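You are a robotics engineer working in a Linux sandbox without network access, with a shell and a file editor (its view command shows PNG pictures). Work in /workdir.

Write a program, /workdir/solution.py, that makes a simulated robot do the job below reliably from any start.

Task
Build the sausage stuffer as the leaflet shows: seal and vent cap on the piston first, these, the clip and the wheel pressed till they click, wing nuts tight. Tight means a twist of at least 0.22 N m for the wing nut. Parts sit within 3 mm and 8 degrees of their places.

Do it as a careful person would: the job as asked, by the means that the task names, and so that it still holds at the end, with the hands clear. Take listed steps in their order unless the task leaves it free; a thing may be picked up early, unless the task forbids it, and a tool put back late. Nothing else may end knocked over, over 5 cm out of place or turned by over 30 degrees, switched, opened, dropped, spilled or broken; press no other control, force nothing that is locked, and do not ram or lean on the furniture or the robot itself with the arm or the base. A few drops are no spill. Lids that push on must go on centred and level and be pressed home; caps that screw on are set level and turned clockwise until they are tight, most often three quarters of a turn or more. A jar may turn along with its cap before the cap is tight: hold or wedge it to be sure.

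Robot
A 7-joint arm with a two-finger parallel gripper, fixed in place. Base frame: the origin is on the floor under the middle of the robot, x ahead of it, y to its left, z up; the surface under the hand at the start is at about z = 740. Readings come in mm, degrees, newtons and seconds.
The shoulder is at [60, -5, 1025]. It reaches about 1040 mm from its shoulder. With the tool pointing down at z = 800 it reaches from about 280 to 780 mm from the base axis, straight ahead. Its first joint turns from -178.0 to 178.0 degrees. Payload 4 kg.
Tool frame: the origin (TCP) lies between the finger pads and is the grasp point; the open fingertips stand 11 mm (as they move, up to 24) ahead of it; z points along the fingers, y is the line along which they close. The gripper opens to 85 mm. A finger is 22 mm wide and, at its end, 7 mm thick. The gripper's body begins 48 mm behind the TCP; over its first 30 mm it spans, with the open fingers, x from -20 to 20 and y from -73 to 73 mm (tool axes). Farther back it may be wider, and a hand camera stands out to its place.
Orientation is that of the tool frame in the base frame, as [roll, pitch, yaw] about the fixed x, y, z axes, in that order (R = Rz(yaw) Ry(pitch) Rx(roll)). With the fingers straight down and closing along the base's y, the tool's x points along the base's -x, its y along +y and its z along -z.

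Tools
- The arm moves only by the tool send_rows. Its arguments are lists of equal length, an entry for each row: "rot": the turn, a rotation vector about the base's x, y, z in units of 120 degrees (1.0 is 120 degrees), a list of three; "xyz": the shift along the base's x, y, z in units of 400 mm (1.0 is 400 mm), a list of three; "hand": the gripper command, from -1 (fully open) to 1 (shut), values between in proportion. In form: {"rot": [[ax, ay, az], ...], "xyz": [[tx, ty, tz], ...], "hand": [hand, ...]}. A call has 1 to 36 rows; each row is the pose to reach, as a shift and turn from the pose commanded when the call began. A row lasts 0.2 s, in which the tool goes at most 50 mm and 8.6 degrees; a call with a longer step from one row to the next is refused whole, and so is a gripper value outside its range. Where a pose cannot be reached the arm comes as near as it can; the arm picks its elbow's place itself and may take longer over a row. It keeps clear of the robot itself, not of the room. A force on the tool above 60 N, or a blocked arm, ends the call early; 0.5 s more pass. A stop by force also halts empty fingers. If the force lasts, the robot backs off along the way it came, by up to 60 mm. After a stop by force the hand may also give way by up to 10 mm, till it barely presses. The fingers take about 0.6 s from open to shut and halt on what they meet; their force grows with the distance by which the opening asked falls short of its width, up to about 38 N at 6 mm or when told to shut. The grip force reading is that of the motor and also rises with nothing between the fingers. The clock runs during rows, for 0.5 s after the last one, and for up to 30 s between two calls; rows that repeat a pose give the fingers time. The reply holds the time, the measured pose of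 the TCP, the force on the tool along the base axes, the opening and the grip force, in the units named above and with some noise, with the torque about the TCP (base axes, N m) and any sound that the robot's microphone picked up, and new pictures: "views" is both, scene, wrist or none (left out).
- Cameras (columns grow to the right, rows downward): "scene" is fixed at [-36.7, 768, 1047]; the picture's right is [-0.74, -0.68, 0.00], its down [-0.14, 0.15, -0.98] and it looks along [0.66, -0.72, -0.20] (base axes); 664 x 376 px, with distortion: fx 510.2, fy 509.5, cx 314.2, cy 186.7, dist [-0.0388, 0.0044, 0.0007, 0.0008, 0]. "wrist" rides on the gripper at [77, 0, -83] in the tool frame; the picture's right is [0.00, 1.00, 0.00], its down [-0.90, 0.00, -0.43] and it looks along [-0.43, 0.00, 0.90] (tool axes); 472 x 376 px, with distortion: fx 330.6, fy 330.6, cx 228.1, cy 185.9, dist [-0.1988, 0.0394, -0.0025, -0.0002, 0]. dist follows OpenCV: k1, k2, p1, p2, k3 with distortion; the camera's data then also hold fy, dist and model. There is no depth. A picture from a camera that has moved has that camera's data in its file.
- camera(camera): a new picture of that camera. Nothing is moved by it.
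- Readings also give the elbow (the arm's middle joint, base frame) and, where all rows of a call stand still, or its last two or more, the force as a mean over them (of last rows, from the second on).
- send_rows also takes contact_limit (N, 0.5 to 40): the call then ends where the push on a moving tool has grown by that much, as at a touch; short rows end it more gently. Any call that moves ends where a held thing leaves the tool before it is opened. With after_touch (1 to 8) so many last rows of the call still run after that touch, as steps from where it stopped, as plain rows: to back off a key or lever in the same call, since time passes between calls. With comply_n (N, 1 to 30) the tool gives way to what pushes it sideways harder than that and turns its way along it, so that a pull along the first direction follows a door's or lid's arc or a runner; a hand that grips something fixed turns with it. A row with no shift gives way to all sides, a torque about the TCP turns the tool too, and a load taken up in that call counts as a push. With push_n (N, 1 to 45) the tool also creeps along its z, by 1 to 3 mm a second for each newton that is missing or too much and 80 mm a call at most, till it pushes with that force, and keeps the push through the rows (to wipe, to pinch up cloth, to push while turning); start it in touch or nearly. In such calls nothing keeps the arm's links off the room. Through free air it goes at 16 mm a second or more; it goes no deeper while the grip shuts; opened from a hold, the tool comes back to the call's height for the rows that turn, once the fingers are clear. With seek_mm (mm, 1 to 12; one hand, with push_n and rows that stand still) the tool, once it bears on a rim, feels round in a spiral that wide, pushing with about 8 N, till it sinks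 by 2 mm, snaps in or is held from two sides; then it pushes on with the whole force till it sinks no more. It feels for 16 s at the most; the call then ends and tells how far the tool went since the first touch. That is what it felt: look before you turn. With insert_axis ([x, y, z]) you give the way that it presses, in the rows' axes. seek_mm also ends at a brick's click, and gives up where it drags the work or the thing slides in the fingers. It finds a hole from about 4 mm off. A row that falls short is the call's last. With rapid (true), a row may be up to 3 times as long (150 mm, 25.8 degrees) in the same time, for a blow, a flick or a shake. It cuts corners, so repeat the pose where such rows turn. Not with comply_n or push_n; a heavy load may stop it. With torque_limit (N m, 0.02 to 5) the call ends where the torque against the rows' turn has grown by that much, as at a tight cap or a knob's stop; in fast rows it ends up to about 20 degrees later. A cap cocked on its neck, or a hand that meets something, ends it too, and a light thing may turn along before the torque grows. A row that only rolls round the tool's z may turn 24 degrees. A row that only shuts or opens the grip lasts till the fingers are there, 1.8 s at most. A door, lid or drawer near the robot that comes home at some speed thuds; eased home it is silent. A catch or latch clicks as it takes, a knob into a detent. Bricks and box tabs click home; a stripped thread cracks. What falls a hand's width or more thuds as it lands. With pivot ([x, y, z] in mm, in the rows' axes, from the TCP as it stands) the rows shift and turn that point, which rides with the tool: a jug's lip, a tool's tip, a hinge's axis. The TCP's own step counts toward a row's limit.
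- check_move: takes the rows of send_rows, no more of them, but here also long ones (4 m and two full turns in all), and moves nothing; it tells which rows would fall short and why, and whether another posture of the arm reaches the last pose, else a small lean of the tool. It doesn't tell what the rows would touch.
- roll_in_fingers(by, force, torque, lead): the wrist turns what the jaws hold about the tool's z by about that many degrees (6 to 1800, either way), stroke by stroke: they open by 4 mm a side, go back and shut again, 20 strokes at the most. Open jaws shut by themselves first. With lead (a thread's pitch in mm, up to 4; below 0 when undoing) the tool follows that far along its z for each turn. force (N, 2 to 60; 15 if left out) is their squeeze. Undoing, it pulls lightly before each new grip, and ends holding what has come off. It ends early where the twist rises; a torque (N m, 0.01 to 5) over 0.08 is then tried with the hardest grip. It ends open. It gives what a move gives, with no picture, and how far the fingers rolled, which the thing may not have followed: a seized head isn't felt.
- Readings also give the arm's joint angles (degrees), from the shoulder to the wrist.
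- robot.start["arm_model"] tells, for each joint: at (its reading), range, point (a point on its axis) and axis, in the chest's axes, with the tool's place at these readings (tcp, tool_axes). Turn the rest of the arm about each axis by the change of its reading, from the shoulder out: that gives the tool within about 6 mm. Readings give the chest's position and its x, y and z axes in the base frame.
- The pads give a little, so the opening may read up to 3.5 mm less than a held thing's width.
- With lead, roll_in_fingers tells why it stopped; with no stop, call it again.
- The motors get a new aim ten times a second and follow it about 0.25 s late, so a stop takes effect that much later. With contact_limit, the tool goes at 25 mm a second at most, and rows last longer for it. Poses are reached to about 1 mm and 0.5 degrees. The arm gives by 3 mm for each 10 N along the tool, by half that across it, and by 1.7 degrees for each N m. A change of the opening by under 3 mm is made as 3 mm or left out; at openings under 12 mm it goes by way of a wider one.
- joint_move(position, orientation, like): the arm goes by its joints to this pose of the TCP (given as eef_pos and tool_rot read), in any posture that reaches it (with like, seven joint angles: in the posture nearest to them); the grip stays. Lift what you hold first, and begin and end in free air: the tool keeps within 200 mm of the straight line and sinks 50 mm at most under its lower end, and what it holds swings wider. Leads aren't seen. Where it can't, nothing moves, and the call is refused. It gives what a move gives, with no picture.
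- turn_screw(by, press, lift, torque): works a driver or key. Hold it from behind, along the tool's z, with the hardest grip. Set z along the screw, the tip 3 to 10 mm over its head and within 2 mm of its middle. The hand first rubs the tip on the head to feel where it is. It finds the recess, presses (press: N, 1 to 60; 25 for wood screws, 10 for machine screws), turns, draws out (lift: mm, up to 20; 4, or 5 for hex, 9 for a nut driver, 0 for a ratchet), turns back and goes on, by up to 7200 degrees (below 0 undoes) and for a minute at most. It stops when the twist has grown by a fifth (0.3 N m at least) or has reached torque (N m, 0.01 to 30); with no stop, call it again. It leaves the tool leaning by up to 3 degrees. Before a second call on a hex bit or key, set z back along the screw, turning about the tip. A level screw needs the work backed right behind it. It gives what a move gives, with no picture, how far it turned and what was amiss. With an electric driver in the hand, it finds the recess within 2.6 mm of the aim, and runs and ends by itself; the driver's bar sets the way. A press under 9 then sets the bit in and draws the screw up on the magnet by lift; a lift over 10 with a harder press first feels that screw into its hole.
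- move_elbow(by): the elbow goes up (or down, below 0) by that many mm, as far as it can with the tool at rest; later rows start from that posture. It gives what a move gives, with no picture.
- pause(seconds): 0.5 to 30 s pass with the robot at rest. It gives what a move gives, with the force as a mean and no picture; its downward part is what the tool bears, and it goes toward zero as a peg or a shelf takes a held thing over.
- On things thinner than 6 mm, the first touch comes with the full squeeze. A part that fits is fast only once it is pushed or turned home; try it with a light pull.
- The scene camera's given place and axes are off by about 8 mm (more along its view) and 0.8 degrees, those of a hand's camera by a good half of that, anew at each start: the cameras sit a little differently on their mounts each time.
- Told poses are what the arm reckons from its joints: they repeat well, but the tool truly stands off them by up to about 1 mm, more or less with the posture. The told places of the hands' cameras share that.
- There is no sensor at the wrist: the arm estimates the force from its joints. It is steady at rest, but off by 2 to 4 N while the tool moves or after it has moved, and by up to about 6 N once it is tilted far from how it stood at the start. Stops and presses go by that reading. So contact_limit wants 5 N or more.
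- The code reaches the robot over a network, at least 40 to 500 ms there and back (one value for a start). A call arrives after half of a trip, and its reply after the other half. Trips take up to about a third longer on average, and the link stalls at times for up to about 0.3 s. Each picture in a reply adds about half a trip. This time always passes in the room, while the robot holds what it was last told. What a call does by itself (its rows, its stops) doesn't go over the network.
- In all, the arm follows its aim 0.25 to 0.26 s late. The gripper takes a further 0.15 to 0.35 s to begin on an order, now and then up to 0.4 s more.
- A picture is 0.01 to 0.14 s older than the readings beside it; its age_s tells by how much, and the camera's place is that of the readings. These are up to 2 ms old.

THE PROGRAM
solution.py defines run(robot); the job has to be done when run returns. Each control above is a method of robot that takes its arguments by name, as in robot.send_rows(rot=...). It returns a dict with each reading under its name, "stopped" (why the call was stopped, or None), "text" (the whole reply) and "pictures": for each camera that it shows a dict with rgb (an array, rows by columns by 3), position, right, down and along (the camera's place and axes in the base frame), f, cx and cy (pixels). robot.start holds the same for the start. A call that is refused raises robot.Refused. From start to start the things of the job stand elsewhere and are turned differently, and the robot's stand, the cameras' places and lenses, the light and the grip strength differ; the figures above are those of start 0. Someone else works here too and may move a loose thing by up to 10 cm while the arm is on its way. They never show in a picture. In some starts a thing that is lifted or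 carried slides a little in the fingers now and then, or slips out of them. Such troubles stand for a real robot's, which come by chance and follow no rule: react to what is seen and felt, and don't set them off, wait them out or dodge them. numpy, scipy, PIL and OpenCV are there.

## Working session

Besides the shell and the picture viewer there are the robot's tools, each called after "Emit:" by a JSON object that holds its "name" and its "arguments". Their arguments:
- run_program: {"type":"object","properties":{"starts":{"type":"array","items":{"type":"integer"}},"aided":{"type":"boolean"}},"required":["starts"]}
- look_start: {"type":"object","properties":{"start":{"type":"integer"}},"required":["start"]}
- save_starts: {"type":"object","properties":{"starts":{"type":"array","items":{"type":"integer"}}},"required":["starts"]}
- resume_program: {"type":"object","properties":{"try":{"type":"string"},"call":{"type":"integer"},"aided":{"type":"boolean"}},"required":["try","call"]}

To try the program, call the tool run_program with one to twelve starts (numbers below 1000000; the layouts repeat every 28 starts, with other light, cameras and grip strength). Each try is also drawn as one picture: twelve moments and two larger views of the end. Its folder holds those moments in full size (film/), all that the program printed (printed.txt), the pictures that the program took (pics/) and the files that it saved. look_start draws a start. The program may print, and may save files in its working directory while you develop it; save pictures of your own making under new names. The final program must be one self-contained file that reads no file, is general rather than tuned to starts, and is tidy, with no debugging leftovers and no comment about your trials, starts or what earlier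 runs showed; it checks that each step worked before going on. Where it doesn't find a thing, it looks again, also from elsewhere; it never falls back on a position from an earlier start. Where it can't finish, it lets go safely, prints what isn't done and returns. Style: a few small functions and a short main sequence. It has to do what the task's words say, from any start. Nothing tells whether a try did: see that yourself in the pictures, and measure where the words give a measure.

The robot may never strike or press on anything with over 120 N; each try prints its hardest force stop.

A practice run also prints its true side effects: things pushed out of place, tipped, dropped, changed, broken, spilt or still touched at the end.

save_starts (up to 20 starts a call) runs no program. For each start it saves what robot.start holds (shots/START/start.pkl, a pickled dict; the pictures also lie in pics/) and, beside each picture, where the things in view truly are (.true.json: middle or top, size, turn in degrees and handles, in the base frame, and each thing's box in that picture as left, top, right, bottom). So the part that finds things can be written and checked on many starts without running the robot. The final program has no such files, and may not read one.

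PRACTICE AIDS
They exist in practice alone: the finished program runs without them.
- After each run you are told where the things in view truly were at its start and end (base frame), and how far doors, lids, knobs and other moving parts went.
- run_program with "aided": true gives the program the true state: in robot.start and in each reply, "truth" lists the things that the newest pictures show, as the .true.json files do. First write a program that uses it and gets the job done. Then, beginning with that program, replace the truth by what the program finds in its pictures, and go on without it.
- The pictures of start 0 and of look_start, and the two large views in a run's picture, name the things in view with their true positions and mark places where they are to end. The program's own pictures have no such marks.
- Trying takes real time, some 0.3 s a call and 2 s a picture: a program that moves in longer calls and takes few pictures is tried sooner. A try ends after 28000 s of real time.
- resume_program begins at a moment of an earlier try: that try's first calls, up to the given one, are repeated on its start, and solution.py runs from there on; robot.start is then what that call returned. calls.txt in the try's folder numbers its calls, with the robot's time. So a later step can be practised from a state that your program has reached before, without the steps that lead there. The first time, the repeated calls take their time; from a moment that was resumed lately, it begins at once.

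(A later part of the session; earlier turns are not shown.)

```bash
cd /workdir; cat src/a_geometry.py src/b_robot.py src/c_parts.py
```

```text
"""Builds the sausage stuffer: finds each part with the hand camera, carries it to its seat and checks it."""
from dataclasses import dataclass, field
from functools import cache, cached_property, partial
from itertools import cycle, islice, pairwise, product

import cv2
import numpy as np
from numpy.linalg import inv, norm
from scipy.spatial.transform import Rotation


class Trouble(Exception):
    """A step did not work out."""


# ---------------------------------------------------------------- poses (4 x 4; mm and degrees)

def frame(at=(0, 0, 0), rpy=(0, 0, 0)):
    pose = np.eye(4)
    pose[:3, :3], pose[:3, 3] = Rotation.from_euler('xyz', rpy, degrees=True).as_matrix(), at
    return pose


def twist(step):
    """The pose of a shift (first three numbers) and a rotation vector (last three)."""
    pose = np.eye(4)
    pose[:3, :3], pose[:3, 3] = Rotation.from_rotvec(step[3:], degrees=True).as_matrix(), step[:3]
    return pose


def change(old, new):
    """The shift and rotation vector, in base axes, that lead from one pose to another."""
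    turn = Rotation.from_matrix(new[:3, :3] @ old[:3, :3].T).as_rotvec(degrees=True)
    return np.r_[new[:3, 3] - old[:3, 3], turn]


def moved(pose, step):
    """The pose shifted, and turned about its own origin, in base axes."""
    new = twist(step) @ pose
    new[:3, 3] = pose[:3, 3] + step[:3]
    return new


def put(pose, points):
    return np.asarray(points) @ pose[:3, :3].T + pose[:3, 3]


def up(pose, height):
    return frame((0, 0, height)) @ pose


def spin(angle):
    return frame(rpy=(0, 0, angle))


def hand(yaw, tilt):
    """The fingers point down, tilted toward the heading yaw; the camera is on that side."""
    return frame(rpy=(180, -tilt, yaw))


def heading(x, y, *_):
    return np.degrees(np.arctan2(y, x))


def grid(*axes):
    return np.stack(np.meshgrid(*axes, indexing='ij'), -1)


# ---------------------------------------------------------------- shapes

def lathe(profile, at=(0, 0), sides=24, arc=(0, 360)):
    a = np.radians(np.linspace(*arc, sides + 1))
    return np.array([np.c_[at[0] + r * np.cos(a), at[1] + r * np.sin(a), 0 * a + z] for r, z in profile])


def tube(inner, outer, z0, z1, **more):
    return lathe([(inner, z0), (outer, z0), (outer, z1), (inner, z1), (inner, z0)], **more)


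def prism(corners, z0, z1):
    rim = np.array([*corners, corners[0]], float)
    hub = 0 * rim + rim[:-1].mean(0)
    return np.array([np.c_[xy, 0 * xy[:, 0] + z] for xy, z in ((hub, z0), (rim, z0), (rim, z1), (hub, z1))])


def box(x0, x1, y0, y1, z0, z1, r=0):
    (x0, x1), (y0, y1) = sorted((x0, x1)), sorted((y0, y1))
    centres = (x1 - r, y1 - r), (x0 + r, y1 - r), (x0 + r, y0 + r), (x1 - r, y0 + r)
    return prism([(x + r * np.cos(a), y + r * np.sin(a)) for k, (x, y) in enumerate(centres)
                  for a in (k + np.linspace(0, 1, 5 if r else 1)) * np.pi / 2], z0, z1)


def turned(solid, rpy, at=(0, 0, 0)):
    return put(frame(at, rpy), solid)


class Mesh:
    """Solids made of four-sided faces, which can tell their visible edges and what they hide."""

    def __init__(self, *solids, clear=False):
        self.solids, self.clear = solids, clear
        quads, edges, sides = [], [], []
        for solid in solids:
            q = np.stack([solid[:-1, :-1], solid[:-1, 1:], solid[1:, 1:], solid[1:, :-1]], 2)
            index = sum(map(len, quads)) + np.arange(q[..., 0, 0].size).reshape(q.shape[:2])
            quads.append(q.reshape(-1, 4, 3))
            edges += [q[:, :, :2].reshape(-1, 2, 3), q[:, :, ::3].reshape(-1, 2, 3)]
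            sides += [np.c_[index.ravel(), np.roll(index, 1, axis).ravel()] for axis in (0, 1)]
        self.quads, self.edges, self.sides = np.vstack(quads), np.vstack(edges), np.vstack(sides)
        self.corners = self.quads.reshape(-1, 3)
        self.bounds = grid(*zip(self.corners.min(0), self.corners.max(0))).reshape(-1, 3)
        normals = np.cross(self.quads[:, 2] - self.quads[:, 0], self.quads[:, 3] - self.quads[:, 1])
        self.normals = normals / norm(normals, axis=1, keepdims=True)
        self.lengths = norm(self.edges[:, 1] - self.edges[:, 0], axis=1)
        self.sharp = self.normals[self.sides].prod(1).sum(1) < 0.8

    @cache
    def surface(self, spacing):
        points = []
        for a, b, c, d in self.quads:
            spans = max(norm(b - a), norm(c - d)), max(norm(d - a), norm(c - b))
            s, t = grid(*(np.linspace(0, 1, int(span / spacing) + 2) for span in spans)).reshape(-1, 2, 1).swapaxes(0, 1)
            points.append((1 - t) * (a + s * (b - a)) + t * (d + s * (c - d)))
        return np.vstack(points)

    def facing(self, eye):
        return ((eye - self.quads[:, 0]) * self.normals).sum(1) > 0

    def outline(self, eye, spacing):
        """Points along the silhouette and the sharp edges that face the eye, and the edges' directions."""
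        front = self.facing(eye)[self.sides]
        shown = np.flatnonzero((front[:, 0] != front[:, 1]) | self.sharp & (front.any(1) | self.clear))
        ends = np.cumsum(self.lengths[shown])
        marks = np.arange(spacing / 2, ends[-1], spacing)
        which = np.searchsorted(ends, marks)
        a, b = self.edges[shown[which]].swapaxes(0, 1)
        along = (b - a) / norm(b - a, axis=1, keepdims=True)
        return b - along * (ends[which] - marks)[:, None], along

    def hides(self, eye, points):
        front = self.facing(eye) & (not self.clear)
        rays, normals, points = self.quads[front] - eye, self.normals[front], points - eye
        behind = points @ normals.T < (normals * rays[:, 0]).sum(1) - 0.4
        for k in range(4):
            behind &= points @ np.cross(rays[:, k], rays[:, k - 1]).T >= -1e-3
        return behind.any(1)


# ---------------------------------------------------------------- the robot

TABLE = 740
CRUISE = TABLE + 205                     # the hand and its load travel above this height
SHOULDER = np.array([60, 0, 1025])
UPPER_ARM, FOREARM, WRIST = 420.8, 314.4, 309.6
LENS, LENS_AXIS = np.array([77, 0, -83]), np.array([-0.43, 0, 0.903])
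OPEN = 85


def fingertip(gap):
    """How far the fingertips stand ahead of the TCP at that opening."""
    return np.sqrt(57.15 ** 2 - (gap / 2 - 6.2) ** 2) - 33.15


@cache
def gripper(gap, whole=True):
    """The hand in the tool frame; if not whole, only what the hand camera sees of it."""
    z, y = fingertip(gap), gap / 2
    outlines = [(11.3, [(y, z), (y, z - 38), (y + 7, z - 38), (y + 7, z)]),
                (11.3, [(y + 7, z - 1), (y + 7, z - 38), (y + 15, z - 34), (y + 13, z - 12)]),
                (14, [(y + 15, z - 33), (y + 4, z - 42), (y + 22, z - 58), (y + 32, z - 49)]),
                (20, [(y + 10, z - 37), (y + 1, z - 42), (8, -74), (19, -82), (y + 14, z - 47)]),
                (14, [(y + 32, z - 49), (y + 20, z - 52), (30, -90), (68, -92)])]
    fingers = [turned(prism(outline, -half, half), (90, 0, yaw)) for half, outline in outlines for yaw in (90, -90)]
    body = [box(-20, 20, -45, 45, -100, -50), box(-40, 40, -40, 40, -145, -100), box(-62, -28, -15, 15, -120, -82),
            box(35, 98, -16, 16, -125, -80), box(-46, 46, -46, 46, -355, -145), box(40, 80, -47, 47, -170, -135)]
    return Mesh(*fingers, *body * whole)


def wrist(pose):
    return put(pose, (0, 0, -WRIST)) - SHOULDER


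def joints(pose, like=np.zeros(7)):
    """The joint angles that reach the pose with the elbow up and the wrist as near to the given angles as can be."""
    x, y, z = wrist(pose)
    span = np.clip(norm((x, y, z)), UPPER_ARM - FOREARM + 1, UPPER_ARM + FOREARM - 1)
    bend = np.degrees(np.arccos((span ** 2 - UPPER_ARM ** 2 - FOREARM ** 2) / (2 * UPPER_ARM * FOREARM)))
    lift = np.degrees(np.arccos((span ** 2 + UPPER_ARM ** 2 - FOREARM ** 2) / (2 * span * UPPER_ARM)))
    swing, lean = heading(x, y), heading(z, np.hypot(x, y)) - lift
    rest = frame(rpy=(0, lean + bend, swing)).T @ pose
    tilt = heading(rest[2, 2], norm(rest[:2, 2]))
    ways = [np.array([swing, lean, 0, bend, -heading(*side * rest[:, 2]), side * tilt, heading(*side * rest[2, :2])]) for side in (1, -1)]
    return min(ways, key=lambda q: norm((q - like)[4:] * (1.5, 0, 1)))


def posture(q):
    """The pose of the tool at these joint angles."""
    upper = frame(SHOULDER, (0, q[1], q[0])) @ frame((0, 0, UPPER_ARM), (0, 0, -q[2]))
    lower = frame(rpy=(0, q[3], 0)) @ frame((0, 0, FOREARM), (0, 0, -q[4]))
    return upper @ lower @ frame(rpy=(0, q[5], 0)) @ frame((0, 0, WRIST), (0, 0, 180 - q[6]))


def strain(pose, above):
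    """How near the arm gets to its limits on the way down to the pose; 1 or more is out of reach."""
    top = joints(above)
    return (abs(np.array([top, joints(pose, top)])[:, 3:] - (81, 0, 0, 0)) / (59, 150, 110, 160)).max()


def cruising(pose, load=None):
    """The pose raised until the hand and its load (points in the tool frame) are above all parts."""
    points = gripper(0).corners if load is None else np.vstack([gripper(0).corners, load])
    return up(pose, max(0, CRUISE - put(pose, points)[:, 2].min()))


def drawn_in(pose):
    """The pose drawn toward the robot as far as the arm's length demands."""
    x, y, z = wrist(pose)
    excess = max(0, 1 - np.sqrt(722 ** 2 - z ** 2) / np.hypot(x, y))
    return frame((-x * excess, -y * excess, 0)) @ pose


class Arm:
    """Moves the robot; all steps are reckoned from the measured pose."""

    def __init__(self, robot):
        self.robot, self.opening, self.clicks = robot, OPEN, 0
        self.load = None                 # the points of the held part, in the tool frame
        self.note(robot.start)

    def note(self, reply):
        """Takes in the robot's reply and tells why the call was stopped, if it was."""
        self.reply, self.pose, self.gap = reply, frame(reply['eef_pos'], reply['tool_rot']), reply['finger_gap']
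        self.angles, self.force = np.array(reply['joint angles']), np.array(reply.get('mean force', reply['contact_force']))
        self.torque = reply['ft_torque'][2]
        self.clicks += any(sound in reply.get('heard', '') for sound in ('snap', 'click'))
        emptied = 'left the tool' in (reply['stopped'] or '')
        if self.load is not None and (emptied or self.gap < self.opening + 2):
            self.load = None
            raise Trouble('it slipped out of the fingers')
        return None if emptied else reply['stopped']

    def picture(self):
        return self.robot.camera(camera='wrist')['pictures']['wrist']

    def rows(self, steps, **options):
        steps = np.array(steps, float)
        return self.note(self.robot.send_rows(xyz=(steps[:, :3] / 400).tolist(), rot=(steps[:, 3:] / 120).tolist(),
                                              hand=[1 - 2 * self.opening / OPEN] * len(steps), **options))

    def shift(self, step, pace=40, sweep=6, **options):
        """Goes straight by that step, at most pace mm and sweep degrees a row; tells why it stopped early, if so."""
        count = int(max(norm(step[:3]) / pace, norm(step[3:]) / sweep)) + 1
        for done in range(0, count, 34):
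            marks = np.arange(1, min(34, count - done) + 1)
            if self.rows(np.outer([*marks, marks[-1]], step) / count, **options):
                return self.reply['stopped']

    def move(self, pose, **options):
        for _ in range(3):
            if self.shift(change(self.pose, pose), **options):
                raise Trouble('the hand met something')
            if norm(change(self.pose, pose)) < 3:
                return
        if norm(change(self.pose, pose)) > 5:
            raise Trouble('a pose was out of reach')

    def settle(self, pose, point=(0, 0, 0), **options):
        """Moves to the pose again and again, as the joints stick a little, until that point of the tool is just there."""
        for tolerance in np.linspace(0.25, 0.7, 10):
            self.move(pose, **options)
            if norm((put(self.pose, point) - put(pose, point)) * (1, 1, 0.4)) < tolerance:
                return

    def aloft(self, q):
        return drawn_in(cruising(posture(q), self.load))

    def hop(self, pose, like):
        """Goes to the pose by the joints or, if that is refused, in short straight steps along the same way."""
        angles = Rotation.from_matrix(pose[:3, :3]).as_euler('xyz', degrees=True)
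        try:
            reply = self.robot.joint_move(position=pose[:3, 3].tolist(), orientation=angles.tolist(), like=like.tolist())
        except self.robot.Refused:
            for q in np.linspace(self.angles, like, 7)[1:-1]:
                self.move(self.aloft(q))
            return self.move(pose)
        if self.note(reply):
            raise Trouble('the arm met something')

    def rise(self):
        """Goes straight up until the hand and its load are above all parts."""
        top = drawn_in(cruising(self.pose, self.load))
        if top[2, 3] > self.pose[2, 3] + 2:
            self.move(top)

    def travel(self, pose):
        """Goes straight up, across by the joints, and straight down to the pose."""
        self.rise()
        end = drawn_in(cruising(pose, self.load))
        now, then = self.angles, joints(end)
        hops = int(np.max(np.abs(then - now) / (45, 35, 60, 45, 50, 40, 170))) + 1
        for q in np.linspace(now, then, hops + 1)[1:-1]:
            self.hop(self.aloft(q), q)
        self.hop(end, then)
        self.move(pose)

    def grip(self, opening):
        opening = np.clip(opening, 0, OPEN)
        if opening != self.opening:
            self.opening = opening
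            self.rows(np.zeros((3, 6)))

    def lower(self, depth):
        """Goes down slowly by that depth, or until it touches something."""
        self.shift((0, 0, -depth, 0, 0, 0), pace=2, contact_limit=6)

    def bear(self, force, free):
        """Pushes straight down with that force, or until something clicks; free is the reading in free air."""
        clicks = self.clicks
        for _ in range(14):
            excess = self.force - free - (0, 0, force)
            if self.clicks > clicks or abs(excess[2]) < 1.5:
                break
            step = np.clip(excess * (0.2, 0.2, 0.6), (-1, -1, -4), (1, 1, 6))
            self.rows([[*step, 0, 0, 0]] * 3)

    def feel(self):
        """Feels round for the hole, bearing on its rim, and pushes in."""
        self.rows(np.zeros((3, 6)), push_n=8, seek_mm=4, insert_axis=[0, 0, -1])

    def wring(self, torque):
        """Turns clockwise in small steps until the twist reads that much at rest; tells whether it came to that."""
        for _ in range(15):
            self.rows([[0, 0, 0, 0, 0, -2.5]] * 3)
            if self.torque > torque:
                return True

    def turn(self, angle, sweep, **options):
        """Turns clockwise about the vertical, at most sweep degrees a row; tells why it stopped early, if so."""
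        return self.shift((0, 0, 0, 0, 0, -angle), sweep=sweep, **options)
# ---------------------------------------------------------------- the kit

@dataclass(eq=False)
class Grip:
    pose: np.ndarray                     # of the tool, in the part's frame
    width: float
    cost: float


def grips(width, spot, depth, yaws, tilts, rest=np.eye(4)):
    """Grips on a resting part whose pads reach down to the spot (turned by the yaw) and bear on depth mm above it."""
    pad = grid(np.arange(-11, 12), [0], fingertip(width) - np.arange(38)).reshape(-1, 3)
    found = []
    for yaw, tilt in product(yaws, tilts):
        points = put(hand(0, tilt), pad)
        low = points[:, 2].min()
        x, y, _ = points[points[:, 2] < low + depth].mean(0)
        pose = inv(rest) @ spin(yaw) @ frame(np.subtract(spot, (x, y, low))) @ hand(0, tilt)
        found.append(Grip(pose, width, abs(tilt - tilts[0]) / 40))
    return found


@dataclass(eq=False)
class Part:
    name: str
    mesh: Mesh
    colour: tuple
    grips: list                          # grips that can seat it
    spares: list = ()                    # further grips, good for moving it on the table
    tamps: list = ()                     # for a part that clicks: ways to press on it with the fingertips
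    rest: np.ndarray = field(default_factory=frame)      # its pose when it lies at the table's origin
    marks: list = ()                     # details that tell which way a round part faces
    ways: list = (0,)                    # the turns about the vertical in which it can go on its seat
    host: 'Part' = None
    seat: np.ndarray = None              # its place in the host's frame
    hovers: tuple = ()                   # the heights above its seat at which it is lined up
    jam: float = 0                       # if it stops higher above its seat than this, it has not gone in
    short: float = 0                     # how far above its seat the fingers have to let go of it
    feels: bool = False                  # whether the grip on it is firm enough to feel for the seat
    push: float = 0                      # the force with which the grip presses it home


# Colours are ranges of redness, blueness and brightness, as logarithms relative to the table's.
GREEN = (-0.08, 0.08), (-0.09, 0.08), (-1.3, 0.6)
RED = (0.25, 3), (-0.2, 0.5), (-3, 0.6)
ORANGE = (0.35, 1.2), (-1.5, -0.2), (-1.3, 0.5)
BLUE = (-1, 0.05), (0.25, 1.2), (-1.5, 0.5)
WHITE = (0.07, 0.27), (0.03, 0.25), (0, 1.5)
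BLACK = (0.04, 0.3), (0.04, 0.3), (-2.5, 0)
STEEL = (0.06, 0.27), (0.04, 0.27), (-1.5, 1.5)
GLASS = (0.04, 0.17), (0.04, 0.17), (-0.7, 0.3)

ROUND = range(0, 360, 15)
LEANING = 0, 20, 40
CAP_REST, NOZZLE_REST = frame((8, 0, 6.3), (0, -90, 0)), frame((0, 0, 15.7), (8, 0, 0))
WING = (7, 2), (13.4, 5.1), (17.9, 14.8), (16.4, 18.9), (10.9, 18.5), (7, 10.7)
STUB = tube(0, 2.8, 19.1, 27, at=(19.4, 0))[:4]
THIMBLE = lathe([(0, 10), (3.2, 10), (3.2, 0), (6.3, 0), (6.3, 15), (5.3, 16), (0, 16)])
OUTLET = turned(tube(7, 10.7, 39, 49.7), (90, 0, 0), (0, 0, 18))

STAND = Part(
    'stand', Mesh(box(-84.1, 84.1, -69.7, 51.1, 2.3, 13.1, 13), tube(40, 44.2, 13.1, 23, sides=40, arc=(-71, 251)),
                  box(-10.1, 10.1, -69.7, -56.2, 13.1, 22.3),
                  *(solid for s in (1, -1) for solid in (
                      box(s * 16.8, s * 21.9, -63.5, -47.6, 13.1, 49.3), box(s * 12.8, s * 16.8, -50.3, -47.6, 13.1, 44.3),
                      box(s * 10.4, s * 16.8, -63.5, -56.2, 13.1, 44.3),
                      lathe([(0, 13.1), (7, 13.1), (7, 141.6), (3.8, 141.6), (3.8, 169), (0, 169)], (s * 62, 0))))),
    RED, grips(44, (-55.5, 0, 22), 26, [90], (25, 35, 15, 45)))
PISTON = Part(
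    'piston', Mesh(lathe([(0, 0), (35.3, 0), (35.3, 8.4), (27.9, 8.4), (27.9, 19.1), (0, 19.1)], sides=48), STUB,
                   lathe([(0, 19.1), (5.8, 19.1), (5.8, 152.3), (4.1, 152.3), (4.1, 164), (0, 164)])),
    WHITE, grips(11.6, (0, 0, 124), 28, ROUND, (15, 0, 30, 45)), marks=[Mesh(STUB), Mesh(turned(THIMBLE, (0, 0, 0), (19.4, 0, 21)))],
    host=STAND, seat=frame((0, 0, 19)), hovers=(122,), jam=12, feels=True, push=15)
SEAL = Part(
    'seal', Mesh(tube(29.9, 35.3, 0, 9.5, sides=48)),
    ORANGE, [grip for y in (32.5, -32.5) for grip in grips(5.4, (0, y, 3), 6.5, ROUND, [50])],
    spares=grips(5.4, (0, 32.5, 2), 7.5, ROUND, LEANING), tamps=grips(59, (0, 0, 9.5), 1, ROUND, (56, 62)), ways=ROUND,
    host=PISTON, seat=frame((0, 0, 9)), hovers=(170, 25), jam=14, short=8.5)
CAP = Part(
    'vent cap', Mesh(THIMBLE),
    BLUE, grips(12.6, (-4, 0, 1.2), 8, [0], [55], CAP_REST) + grips(12.6, (4.5, 0, 1.2), 8, [180], [-42], CAP_REST),
    spares=grips(12.6, (0, 0, 1.5), 9, (0, 180), LEANING, CAP_REST) + grips(16, (0, 0, 1.5), 9, (90, 270), LEANING, CAP_REST),
    tamps=grips(0, (-2.5, 0, 16), 1, (165, 180, 195), (60, 65)), rest=CAP_REST, ways=range(-30, 31, 15),
    host=PISTON, seat=frame((19.4, 0, 20)), hovers=(24, 13), jam=5.8, short=4)
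BARREL = Part(
    'barrel', Mesh(lathe([(0, 0), (38.8, 0), (38.8, 115), (35.8, 115), (35.8, 5), (0, 5)], sides=48), OUTLET, clear=True),
    GLASS, grips(78, (0, 0, 87), 28, ROUND, (0, 15, 30, 45)), marks=[Mesh(OUTLET)],
    host=STAND, seat=frame((0, 0, 14)), hovers=(50,), jam=4, feels=True, push=8)
NOZZLE = Part(
    'nozzle', Mesh(turned(box(-15.7, 15.7, -15.5, 15.5, -1.9, 1.9), (90, 0, 0)),
                   turned(lathe([(0, 1.9), (9.6, 1.9), (6.7, 70), (0, 70)]), (90, 0, 0))),
    WHITE, grips(17.6, (-29, 0, 3), 14, [90], (25, 35, 45), NOZZLE_REST),
    spares=grips(17.6, (-29, 0, 3), 14, [90], (10, -10), NOZZLE_REST) + grips(17.6, (29, 0, 3), 14, [270], LEANING, NOZZLE_REST),
    rest=NOZZLE_REST, host=STAND, seat=frame((0, -53.3, 31.5)), hovers=(46, 37), jam=8, push=8)
CLIP = Part(
    'clip', Mesh(box(-25.5, 25.5, -7.8, 7.8, 12, 16.2), *(box(s * 23, s * 25.5, -7.8, 7.8, 0, 12) for s in (1, -1))),
    BLACK, grips(51.5, (0, 0, 2), 14, (90, 270), (35, 45)),
    spares=grips(15.6, (0, 0, 3), 13, (0, 180), LEANING) + grips(51.5, (0, 0, 2), 14, (90, 270), (0, 15)),
    tamps=grips(0, (0, 0, 16.2), 1, (90, 270), (35, 45)), ways=(0, 180),
    host=STAND, seat=frame((0, -55.5, 39)), hovers=(25,), jam=6.5, feels=True, push=33)
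CROSSHEAD = Part(
    'crosshead', Mesh(box(-76, 76, -13.8, 13.8, 0, 14, 9), tube(7.2, 12.9, 14, 22),
                      *(tube(4.5, 4.51, 14, 14.01, at=(x, 0), sides=16) for x in (62, -62))),
    RED, grips(27.6, (0, 0, 3), 11, (0, 180), (0, 15, 30)), spares=grips(27.6, (0, 0, 3), 11, (0, 180), [45]), ways=(0, 180),
    host=STAND, seat=frame((0, 0, 142)), hovers=(52,), jam=7, feels=True, push=8)
NUTS = [Part(
    'wing nut', Mesh(lathe([(4, 0), (7.7, 0), (7.2, 10.7), (4, 10.7), (4, 0)]),
                     *(turned(prism(WING, -1.6, 1.6), (90, 0, yaw)) for yaw in (0, 180))),
    STEEL, grips(15.2, (0, 0, 2), 9, (0, 180), [0]),
    spares=grips(15.2, (0, 0, 2), 9, (0, 180), (20, 40)) + grips(35.8, (0, 0, 4), 14, (90, 270), LEANING), ways=ROUND,
    host=STAND, seat=frame((x, 0, 156)), hovers=(26,), jam=10.5, feels=True, push=4) for x in (62, -62)]
WHEEL = Part(
    'wheel', Mesh(lathe([(4.8, 12), (4.8, 0), (11, 0), (11, 12)]),
                  lathe([(0, 12), (29.6, 12.5), (29.6, 21.5), (26, 24), (0, 25)], sides=10)),
    BLACK, grips(57.5, (0, 0, 10), 12, range(0, 360, 36), (0, 15, 30)), spares=grips(57.5, (0, 0, 10), 12, range(0, 360, 36), [45]),
    tamps=grips(0, (0, 0, 25), 1, ROUND, (0, 15, 30)), ways=ROUND[::2],
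    host=STAND, seat=frame((0, 0, 171)), hovers=(24,), jam=6.5, feels=True, push=28)
KIT = [STAND, SEAL, CAP, BARREL, NOZZLE, CLIP, PISTON, CROSSHEAD, *NUTS, WHEEL]


class Fall:
    """Another way in which a part can lie. Turning it by that angle about y is a step back to its usual rest."""

    def __init__(self, part, rpy, turn, width, x, z, depth):
        def laid(angle):
            pose = frame(rpy=(0, angle, 0)) @ frame(rpy=rpy)
            points = put(pose, part.mesh.corners)
            return frame(-points.min(0) - np.ptp(points, axis=0) * (0.5, 0.5, 0)) @ pose

        def leaning(forward, backward):
            return grips(width, (x, 0, z), depth, [0], forward, self.rest) + grips(width, (-x, 0, z), depth, [180], backward, self.rest)
        self.part, self.rest, self.onto = part, laid(0), laid(turn)
        self.holds, self.turns = leaning((0, 20), (0, -20)), leaning([max(turn / 2, turn - 45)], [-min(turn / 2, 45)])


FALLS = [Fall(CAP, (0, 0, 180), 60, 12.6, -3, 1.5, 11),
         Fall(BARREL, (0, -90, 0), 90, 78, -40, 28, 15),
         Fall(NOZZLE, (-90, 0, 90), 98, 17, -7.5, 20, 12),
         Fall(CLIP, (-90, 0, 90), 90, 51.5, -9.5, 1.5, 14),
         Fall(CLIP, (180, 0, 90), 90, 51.5, -9.5, 1.5, 14),
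         Fall(PISTON, (0, -101.5, 0), 101.5, 11.6, 10, 12, 15),
         Fall(CROSSHEAD, (-90, 0, 90), 60, 25.8, -18.5, 2.5, 11),
         Fall(CROSSHEAD, (0, 180, 0), 105, 27.6, 0, 8, 13),
         *(Fall(nut, (-98, 0, 90), 75, 35.8, -5.5, 1.2, 8) for nut in NUTS),
         Fall(WHEEL, (0, -37, 0), 37, 57.5, 0, 11, 18),
         Fall(WHEEL, (0, 180, 0), 105, 57.5, 0, 1.5, 11)]


@cache
def joined(part, fitted):
    """The part's mesh with those of the fitted parts that sit on it."""
    riders = [put(rider.seat, solid) for rider in fitted if rider.host is part for solid in joined(rider, fitted).solids]
    return Mesh(*part.mesh.solids, *riders) if riders else part.mesh
```

```bash
cd /workdir; cat src/d_vision.py src/e_search.py src/f_plan.py
```

```text
# ---------------------------------------------------------------- pictures

class Shot:
    """A picture of the hand camera. Things in it are pairs of a mesh and a pose."""

    def __init__(self, picture, tool, gap):
        self.picture, self.tool, self.fingers = picture, tool, (gripper(round(gap), False), tool)
        self.image = cv2.GaussianBlur(picture['rgb'].astype(np.float32), (0, 0), 0.7)
        self.camera = np.eye(4)
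        self.camera[:3] = np.transpose([picture[key] for key in ('right', 'down', 'along', 'position')])

    def pixels(self, points, pose=np.eye(4)):
        """Where points, given in a frame with that pose, lie in the picture."""
        points = put(inv(self.camera) @ pose, points)
        x, y = np.moveaxis(np.clip(points[..., :2] / np.maximum(points[..., 2:], 1), -1.2, 1.2), -1, 0)
        p, (k1, k2, p1, p2, _) = self.picture, self.picture['dist']
        r = x * x + y * y
        gain = 1 + k1 * r + k2 * r * r
        return np.stack([p['cx'] + p['f'] * (x * gain + 2 * p1 * x * y + p2 * (r + 2 * x * x)),
                         p['cy'] + p['fy'] * (y * gain + p1 * (r + 2 * y * y) + 2 * p2 * x * y)], -1)

    def shows(self, pixels):
        return ((pixels > 3) & (pixels < np.array(self.image.shape[1::-1]) - 4)).all(-1)

    def cover(self, things, margin=2):
        """The mask of the pixels that the things cover."""
        mask = np.zeros(self.image.shape[:2], np.uint8)
        for mesh, pose in things:
            for quad in self.pixels(mesh.quads, pose).round().astype(np.int32):
                cv2.fillConvexPoly(mask, quad, 1)
        return cv2.dilate(mask, np.ones((2 * margin + 1,) * 2)) > 0

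    def coloured(self, colour, table):
        """The mask of the pixels that have this colour."""
        r, g, b = np.moveaxis(np.log((cv2.GaussianBlur(self.image, (0, 0), 0.7) + 6) / (table + 6)), -1, 0)
        return np.all([(low < tone) & (tone < high) for tone, (low, high) in zip((r - g, b - g, g), colour)], 0)

    def sees(self, points, mesh, pose, others):
        """Which of the mesh's points are in the picture, and not hidden."""
        seen = self.shows(self.pixels(points, pose))
        for blind, at in (self.fingers, (mesh, pose), *others):
            seen[seen] = ~blind.hides(put(inv(at), self.camera[:3, 3]), put(inv(at) @ pose, points[seen]))
        return seen

    def fill(self, mask, mesh, pose, others):
        """The share of the mesh's visible surface that lies in the mask."""
        points = mesh.surface(2)
        pixels = self.pixels(points[self.sees(points, mesh, pose, others)], pose).round().astype(int)
        return mask[pixels[:, 1], pixels[:, 0]].sum() / (len(pixels) + 10)

    def edges(self, mesh, pose, others):
        """The mesh's visible edge points, their pixels and the edges' normals in the picture."""
        eye = put(inv(pose), self.camera[:3, 3])
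        scale = norm(eye) / self.picture['f']
        points, along = mesh.outline(eye, 3 * scale)
        pixels = self.pixels(points, pose)
        along = self.pixels(points + along * scale, pose) - pixels
        seen = self.sees(points, mesh, pose, others) & (norm(along, axis=1) > 0.3)
        return points[seen], pixels[seen], along[seen, ::-1] * (1, -1) / norm(along[seen], axis=1, keepdims=True)

    @cached_property
    def grain(self):
        """For each pixel, the doubled angle of its gradient as a vector, whose length nears 1 on an edge."""
        y, x = np.gradient(self.image, axis=(0, 1)) / np.sqrt(self.image.mean(2, keepdims=True) + 20)
        xx, xy, yy = (cv2.GaussianBlur(term.sum(2), (0, 0), 0.6) for term in (x * x, x * y, y * y))
        return np.dstack([xx - yy, 2 * xy]) * (~self.cover([self.fingers]) / (xx + yy + 0.15))[..., None]

    def rate(self, pixels, normals):
        """How clearly an edge with that normal lies at each pixel (up to 1)."""
        x, y = normals.T
        return (sample(self.grain, pixels) * np.c_[x * x - y * y, 2 * x * y]).sum(-1)

    def seek(self, pixels, normals, reach):
        """How far along each normal the likeliest edge lies, and how strong it is."""
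        marks = np.arange(-reach - 1, reach + 1.1, 0.5)
        lines = pixels[:, None] + marks[:, None] * normals[:, None]
        shade = np.mean([sample(self.image, lines + normals[:, None, ::-1] * (side, -side), cv2.INTER_CUBIC)
                         for side in (-1.2, 0, 1.2)], 0)
        slope = norm(shade[:, 2:] - shade[:, :-2], axis=2) / np.sqrt(shade[:, 1:-1].mean(2).clip(0) + 20)
        a, b, c, marks = slope[:, :-2], slope[:, 1:-1], slope[:, 2:], marks[2:-2]
        merit = np.where((b >= a) & (b > c), np.sqrt(b) * np.exp(-(marks / reach) ** 2), 0)
        best = np.arange(len(pixels)), merit.argmax(1)
        a, b, c = a[best], b[best], c[best]
        return marks[best[1]] + (a - c) / np.minimum(a - 2 * b + c, -1e-6) / 4, np.where(merit[best] > 0, b, 0)


def sample(image, pixels, kind=cv2.INTER_LINEAR):
    """The image's values at a table of pixels; zero outside it."""
    return cv2.remap(image.astype(np.float32), pixels.astype(np.float32), None, kind)


def scan(mesh, pose, shots, others, shifts):
    """For each of the shifts, how many of the mesh's edges it puts on those of the pictures."""
    merit = -norm(shifts, axis=1) / 10
    for shot in shots:
        points, _, normals = shot.edges(mesh, pose, others)
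        if len(points):
            merit += shot.rate(shot.pixels(put(pose, points) + shifts[:, None]), normals).sum(1)
    return merit


def fit(mesh, shots, others, place, spread, start, reaches):
    """Finds the numbers x, each about zero within its spread, at which the mesh's edges at the pose place(x, shot)
    lie on those of the pictures. Also tells what share of its edges were found there."""
    x = np.divide(start, np.maximum(spread, 1e-6))
    for reach in reaches:
        rows = [np.zeros((0, len(x) + 2))]
        for shot in shots:
            points, pixels, normals = shot.edges(mesh, place(x * spread, shot), others)
            if len(points):
                nudged = (place((x + dx) * spread, shot) for dx in np.eye(len(x)) / 100)
                slopes = [100 * ((shot.pixels(points, pose) - pixels) * normals).sum(1) for pose in nudged]
                rows.append(np.column_stack([*slopes, *shot.seek(pixels, normals, reach)]))
        *slopes, offsets, strengths = np.vstack(rows).T
        slopes, trust, step = np.array(slopes), np.minimum(strengths / 0.6, 1) ** 2, 0 * x
        for k in range(6):
            weights = trust / (1 + ((offsets - step @ slopes) / (reach / (3 + k) + 0.15)) ** 2) / 4
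            step = np.linalg.solve(slopes * weights @ slopes.T + np.eye(len(x)), slopes * weights @ offsets - x)
        x += step
    return x * spread, (trust * np.exp(-(offsets - step @ slopes) ** 2)).sum() / (len(trust) + 10)


SLIDING = 20, 20, 0, 0, 0, 20            # how far a part can be off on the table: along x, y, z and about them
SLIPPING = 2.5, 0.8, 2.5, 1, 4, 1        # the same in the fingers, in the tool's axes
FINE = 4, 3, 2, 2


def align(mesh, pose, shots, others, spread=SLIDING, axes=None):
    """The pose near the given one that the pictures show, and how well they show it (0 to 1)."""
    axes = frame(pose[:3, 3]) if axes is None else axes
    shots = [shot for shot in shots if shot.shows(shot.pixels(mesh.corners, pose)).any()]

    def place(x, shot=None):
        return axes @ twist(x) @ inv(axes) @ pose
    shifts = grid(*(np.arange(-n, n + 1) for n in np.minimum(np.multiply(spread[:3], 3.2), 8).astype(int))).reshape(-1, 3)
    turns = grid(*((0, -2, 2, -4, 4, -6, 6) if s > 3 else [0] for s in spread[3:])).reshape(-1, 3)
    merits = np.array([scan(mesh, place(np.r_[0, 0, 0, turn]), shots, others, shifts @ axes[:3, :3].T) for turn in turns])
    turn, shift = np.unravel_index(merits.argmax(), merits.shape)
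    starts = {(0,) * 6, (*shifts[shift], *turns[turn])}
    x, match = max((fit(mesh, shots, others, place, spread, start, FINE) for start in starts), key=lambda found: found[1])
    return place(x), match * (1.4 if mesh.clear else 1)


def calibrate(pose, shots):
    """The stand's pose, and the error in the camera's told place, from views of the stand."""
    def place(x, shot):
        return shot.camera @ inv(twist(x[6:])) @ inv(shot.camera) @ moved(pose, x[:6])
    x, match = fit(STAND.mesh, shots, [], place, SLIDING + (8, 8, 8, 1, 1, 1), np.zeros(12), (14, 12, 10, 8, 6) + FINE)
    return moved(pose, x[:6]), twist(x[6:]), match


def orient(part, pose, shots, others, angles=range(0, 360, 3), least=-np.inf):
    """The pose turned about the vertical so that one of the part's marks lies where the pictures show it;
    if none shows with more than the least merit, it is turned by the first of the angles."""
    def merit(mark, pose):
        seen = [(shot, *shot.edges(mark, pose, [(part.mesh, pose), *others])[1:]) for shot in shots]
        return sum((shot.rate(pixels[None], normals) - 0.25).sum() for shot, pixels, normals in seen if len(pixels))
    return max(product(part.marks, (pose @ spin(angle) for angle in angles)), key=lambda pair: max(least, merit(*pair)))[1]


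def hollow(pose, shots):
    """How much darker than its rim the middle of the lying cap's end is: over 0.7 at a hole, and just 0.7 if unseen."""
    shot = min(shots, key=lambda shot: put(inv(pose), shot.camera[:3, 3])[2])
    eye = put(inv(pose), shot.camera[:3, 3])
    if -eye[2] < 0.45 * norm(eye):
        return 0.7
    face = grid(np.arange(-2.5, 2.6, 0.5), np.arange(-6, 6.1, 0.5), [0])[:, :, 0]
    blue = cv2.blur(sample(shot.image, shot.pixels(face, pose))[..., 2], (3, 3)) + 4
    return np.log(np.minimum(blue[:, :8].max(1), blue[:, -8:].max(1)) / blue[:, 9:-9].min(1)).max()
# ---------------------------------------------------------------- searching the table

CORNER, CELLS = np.array([150, -500]), (900, 1400)           # of the table's maps, whose cells are 1 mm wide


def plane(height, middle=CORNER, radius=np.inf):
    """Points 2 mm apart at that height above the table: all over it, or around a middle."""
    low, high = np.maximum(CORNER, middle[:2] - radius), np.minimum(CORNER + CELLS, middle[:2] + radius)
    return grid(np.arange(low[0], high[0], 2), np.arange(low[1], high[1], 2), [TABLE + height])[:, :, 0]


def table_colour(shots):
    """The commonest colour ahead of the robot."""
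    ahead = plane(0, np.array([590, 200]), 200)[::3, ::3]
    colours = np.vstack([sample(shot.image, shot.pixels(ahead))[shot.shows(shot.pixels(ahead))] for shot in shots])
    tints = np.log(colours[:, ::2] + 6) - np.log(colours[:, 1:2] + 6)
    counts, *marks = np.histogram2d(*tints.T, bins=[np.arange(-1, 1, 0.04)] * 2)
    peak = [mark[k] + 0.02 for mark, k in zip(marks, np.unravel_index(counts.argmax(), counts.shape))]
    return np.median(colours[norm(tints - peak, axis=1) < 0.06], axis=0)


def spot(part, rest, shots, others, table, middle=CORNER, radius=np.inf):
    """The likeliest poses of the part in that rest, with how well its colour fills its outline and the table's surrounds it."""
    body = put(rest, part.mesh.surface(1.5))
    body = body[body[:, 2] < 26]
    centre = (body.min(0) + body.max(0)) / 2
    points, sums = plane(centre[2], middle, radius), 0
    for shot in shots:
        own = np.any([shot.coloured(piece.colour, table) for piece in [part] + [SEAL, CAP] * (part is PISTON)], 0)
        masks = own, shot.coloured(GREEN, table), np.ones(own.shape)
        sums += sample(np.dstack(masks) * ~shot.cover([shot.fingers, *others])[..., None], shot.pixels(points))
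    own, green, _ = np.moveaxis(2 * sums / (sums[..., 2:] + 0.1) - 1, -1, 0)
    yaws, merits = range(0, 360, 360 if part in (SEAL, PISTON) and rest is part.rest else 10), []
    for yaw in yaws:
        half = int(norm(body - centre, axis=1).max() / 2) + 8
        inside = np.zeros((2 * half + 1,) * 2, np.float32)
        inside[tuple((put(spin(yaw), body - centre)[:, :2] / 2 + half).round().astype(int).T)] = 1
        halo = cv2.dilate(inside, np.ones((13, 13))) - cv2.dilate(inside, np.ones((5, 5)))
        merits.append(cv2.filter2D(own, -1, inside / inside.sum()) + cv2.filter2D(green / 3 - own, -1, halo / halo.sum()))
    merits = np.array(merits) / 2.33
    for _ in range(3):
        turn, x, y = np.unravel_index(merits.argmax(), merits.shape)
        for k in range(turn, turn - len(yaws), -3):
            if k == turn or merits[k, x, y] > max(0.5, merits[turn, x, y] - 0.12):
                yield frame(points[x, y], (0, 0, yaws[k])) @ frame(-centre) @ rest, merits[turn, x, y]
        merits[:, norm(points - points[x, y], axis=2) < 25] = -1


def chart(shots, things, table):
    """A height map of what else stands on the table: each spot is as high as no picture sees past it."""
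    def seen(masks, level):
        return np.any([sample(mask, shot.pixels(plane(level))) > 0.5 for mask, shot in zip(masks, shots)], 0)
    greens = [cv2.morphologyEx(np.uint8(shot.coloured(GREEN, table) & ~shot.cover([shot.fingers])), cv2.MORPH_OPEN, np.ones((3, 3)))
              for shot in shots]
    outlines, _ = cv2.findContours(cv2.erode(np.uint8(seen(greens, 0)), np.ones((9, 9))), cv2.RETR_EXTERNAL, cv2.CHAIN_APPROX_SIMPLE)
    taken = cv2.fillConvexPoly(np.zeros(plane(0).shape[:2], np.uint8), cv2.convexHull(max(outlines, key=cv2.contourArea)), 1)
    heights, clear = TABLE - 1 + np.float32(taken), [green | shot.cover(things, 4) for green, shot in zip(greens, shots)]
    for low, high in pairwise((4, 25, 50, 90, 140, 200, 270)):
        taken = cv2.morphologyEx(taken & ~seen(clear, low), cv2.MORPH_OPEN, np.ones((5, 5)))
        heights[taken > 0] = TABLE + high
    return heights.repeat(2, 0).repeat(2, 1)
# ---------------------------------------------------------------- room to move

BLOCKED = 100                            # the cost of each loose part that is in the way
SLACK = 16                               # how much wider than a part the fingers come down on it


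def cells(points):
    return tuple(np.clip((points[:, :2] - CORNER).round().astype(int), 0, np.subtract(CELLS, 1)).T)


class Room:
    """Height maps of the table with things on it, one with a tight margin and one with a wide one."""

    def __init__(self, clutter, things, movable):
        heights, owners = clutter.copy(), np.uint8(clutter > TABLE) * 255
        for part, (mesh, pose) in things.items():
            points = put(pose, mesh.surface(1.5))
            np.maximum.at(heights, cells(points), np.float32(points[:, 2]))
            owners[cells(points)] = KIT.index(part) if part in movable else 255
        margin = cv2.getStructuringElement(cv2.MORPH_ELLIPSE, (7, 7))
        self.tight, self.owners = cv2.dilate(heights, margin), cv2.dilate(owners, margin)
        self.wide, self.known = cv2.dilate(heights, np.ones((25, 25))), {}

    def hits(self, points):
        """The movable parts that lie at or above the points; None stands for anything else."""
        owners = self.owners[cells(points)][points[:, 2] < self.tight[cells(points)]]
        return [KIT[k] if 0 < k < len(KIT) else None for k in np.unique(owners)]

    def cost(self, pose, opening, load=None):
        """How awkward it is to bring the hand straight down to the pose; infinite if it cannot be done."""
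        key = opening, (pose.round(2) + 0).tobytes()
            self.known[key] = np.inf
            if (worst := strain(pose, cruising(pose, load))) < 1:
                points = reach_of(pose, opening)
                if None not in (hits := self.hits(points)):
                    near = (points[:, 2] < self.wide[cells(points)] + 8).sum()
                    self.known[key] = worst ** 6 + np.sqrt(near) / 30 + BLOCKED * len(hits)

    def gripping(self, part, pose, grips, slack=SLACK):
        """The cost of each grip on the part at that pose."""
        return np.array([grip.cost + self.cost(pose @ grip.pose, grip.width + slack, put(inv(grip.pose), part.mesh.bounds))
                         for grip in grips])

    def seating(self, part, host):
        """The cost of each way round (rows) and grip (columns) of seating the part on its host at that pose."""
        costs = np.array([self.gripping(part, up(host, part.short) @ seat, part.grips, 10) for seat in seats(part)])
        return costs + (self.tamping(part, host).min() if part.short else 0)

    def tamping(self, part, host):
        return self.gripping(part, up(host, 4) @ part.seat, part.tamps, 0)

    def spots(self, part, rest, shunned):
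        """Free places for the part in that rest, the best first, away from the shunned point."""
        points = plane(0)[::8, ::8].reshape(-1, 3)
        clearance = cv2.distanceTransform(np.uint8(self.tight == TABLE), cv2.DIST_L2, 5)[cells(points)]
        slack = np.minimum(clearance, norm(points - shunned, axis=1) - 110)
        slack -= norm(put(rest, part.mesh.corners)[:, :2], axis=1).max()
        merit = np.minimum(slack, 45) - abs(norm((points - SHOULDER)[:, :2], axis=1) - 530) / 5
        merit[slack < 8] = -np.inf
        while np.isfinite(merit.max()):
            yield (point := points[merit.argmax()])
            merit[norm(points - point, axis=1) < 45] = -np.inf


def reach_of(pose, opening):
    """Points all over the hand at that pose."""
    return put(pose, gripper(round(min(opening, OPEN))).surface(6))


def seats(part):
    return [part.seat @ spin(way) for way in part.ways]


def cheapest(options, costs, complaint):
    if not np.isfinite(costs).any():
        raise Trouble(complaint)
    return options[np.argmin(costs)]


def viewpoint(room, target, distance, yaw, tilt):
    """A pose from which the hand camera faces the target, as near to the wish as there is room for."""
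    wishes = product(range(-135, 181, 45), range(-75, 76, 25), range(-50, 51, 10), (0, 40, 90))
    for roll, turn, lean, back in sorted(wishes, key=lambda wish: norm(np.divide(wish, (130, 25, 8, 50)))):
        view = frame(target) @ hand(heading(*target - SHOULDER) + yaw + turn, tilt + lean) @ twist(np.r_[0, 0, 0, LENS_AXIS * roll])
        pose = view @ frame(-LENS - LENS_AXIS * (distance + back))
        if room.cost(up(pose, -15), OPEN) < 1 and strain(pose, pose) < 1:
            return pose
    raise Trouble('there is no room to look')


def within_reach(stand):
    """The stand's pose, drawn toward the robot until the hand can work straight down on it."""
    offsets = (put(stand, [(0, 0, 0), (62, 0, 0), (-62, 0, 0)]) - SHOULDER) * (1, 1, 0)
    excess = (norm(offsets, axis=1) - (635, 665, 665)).max()
    return frame(-offsets[0] / norm(offsets[0]) * (excess + 5)) @ stand if excess > 0 else stand
```

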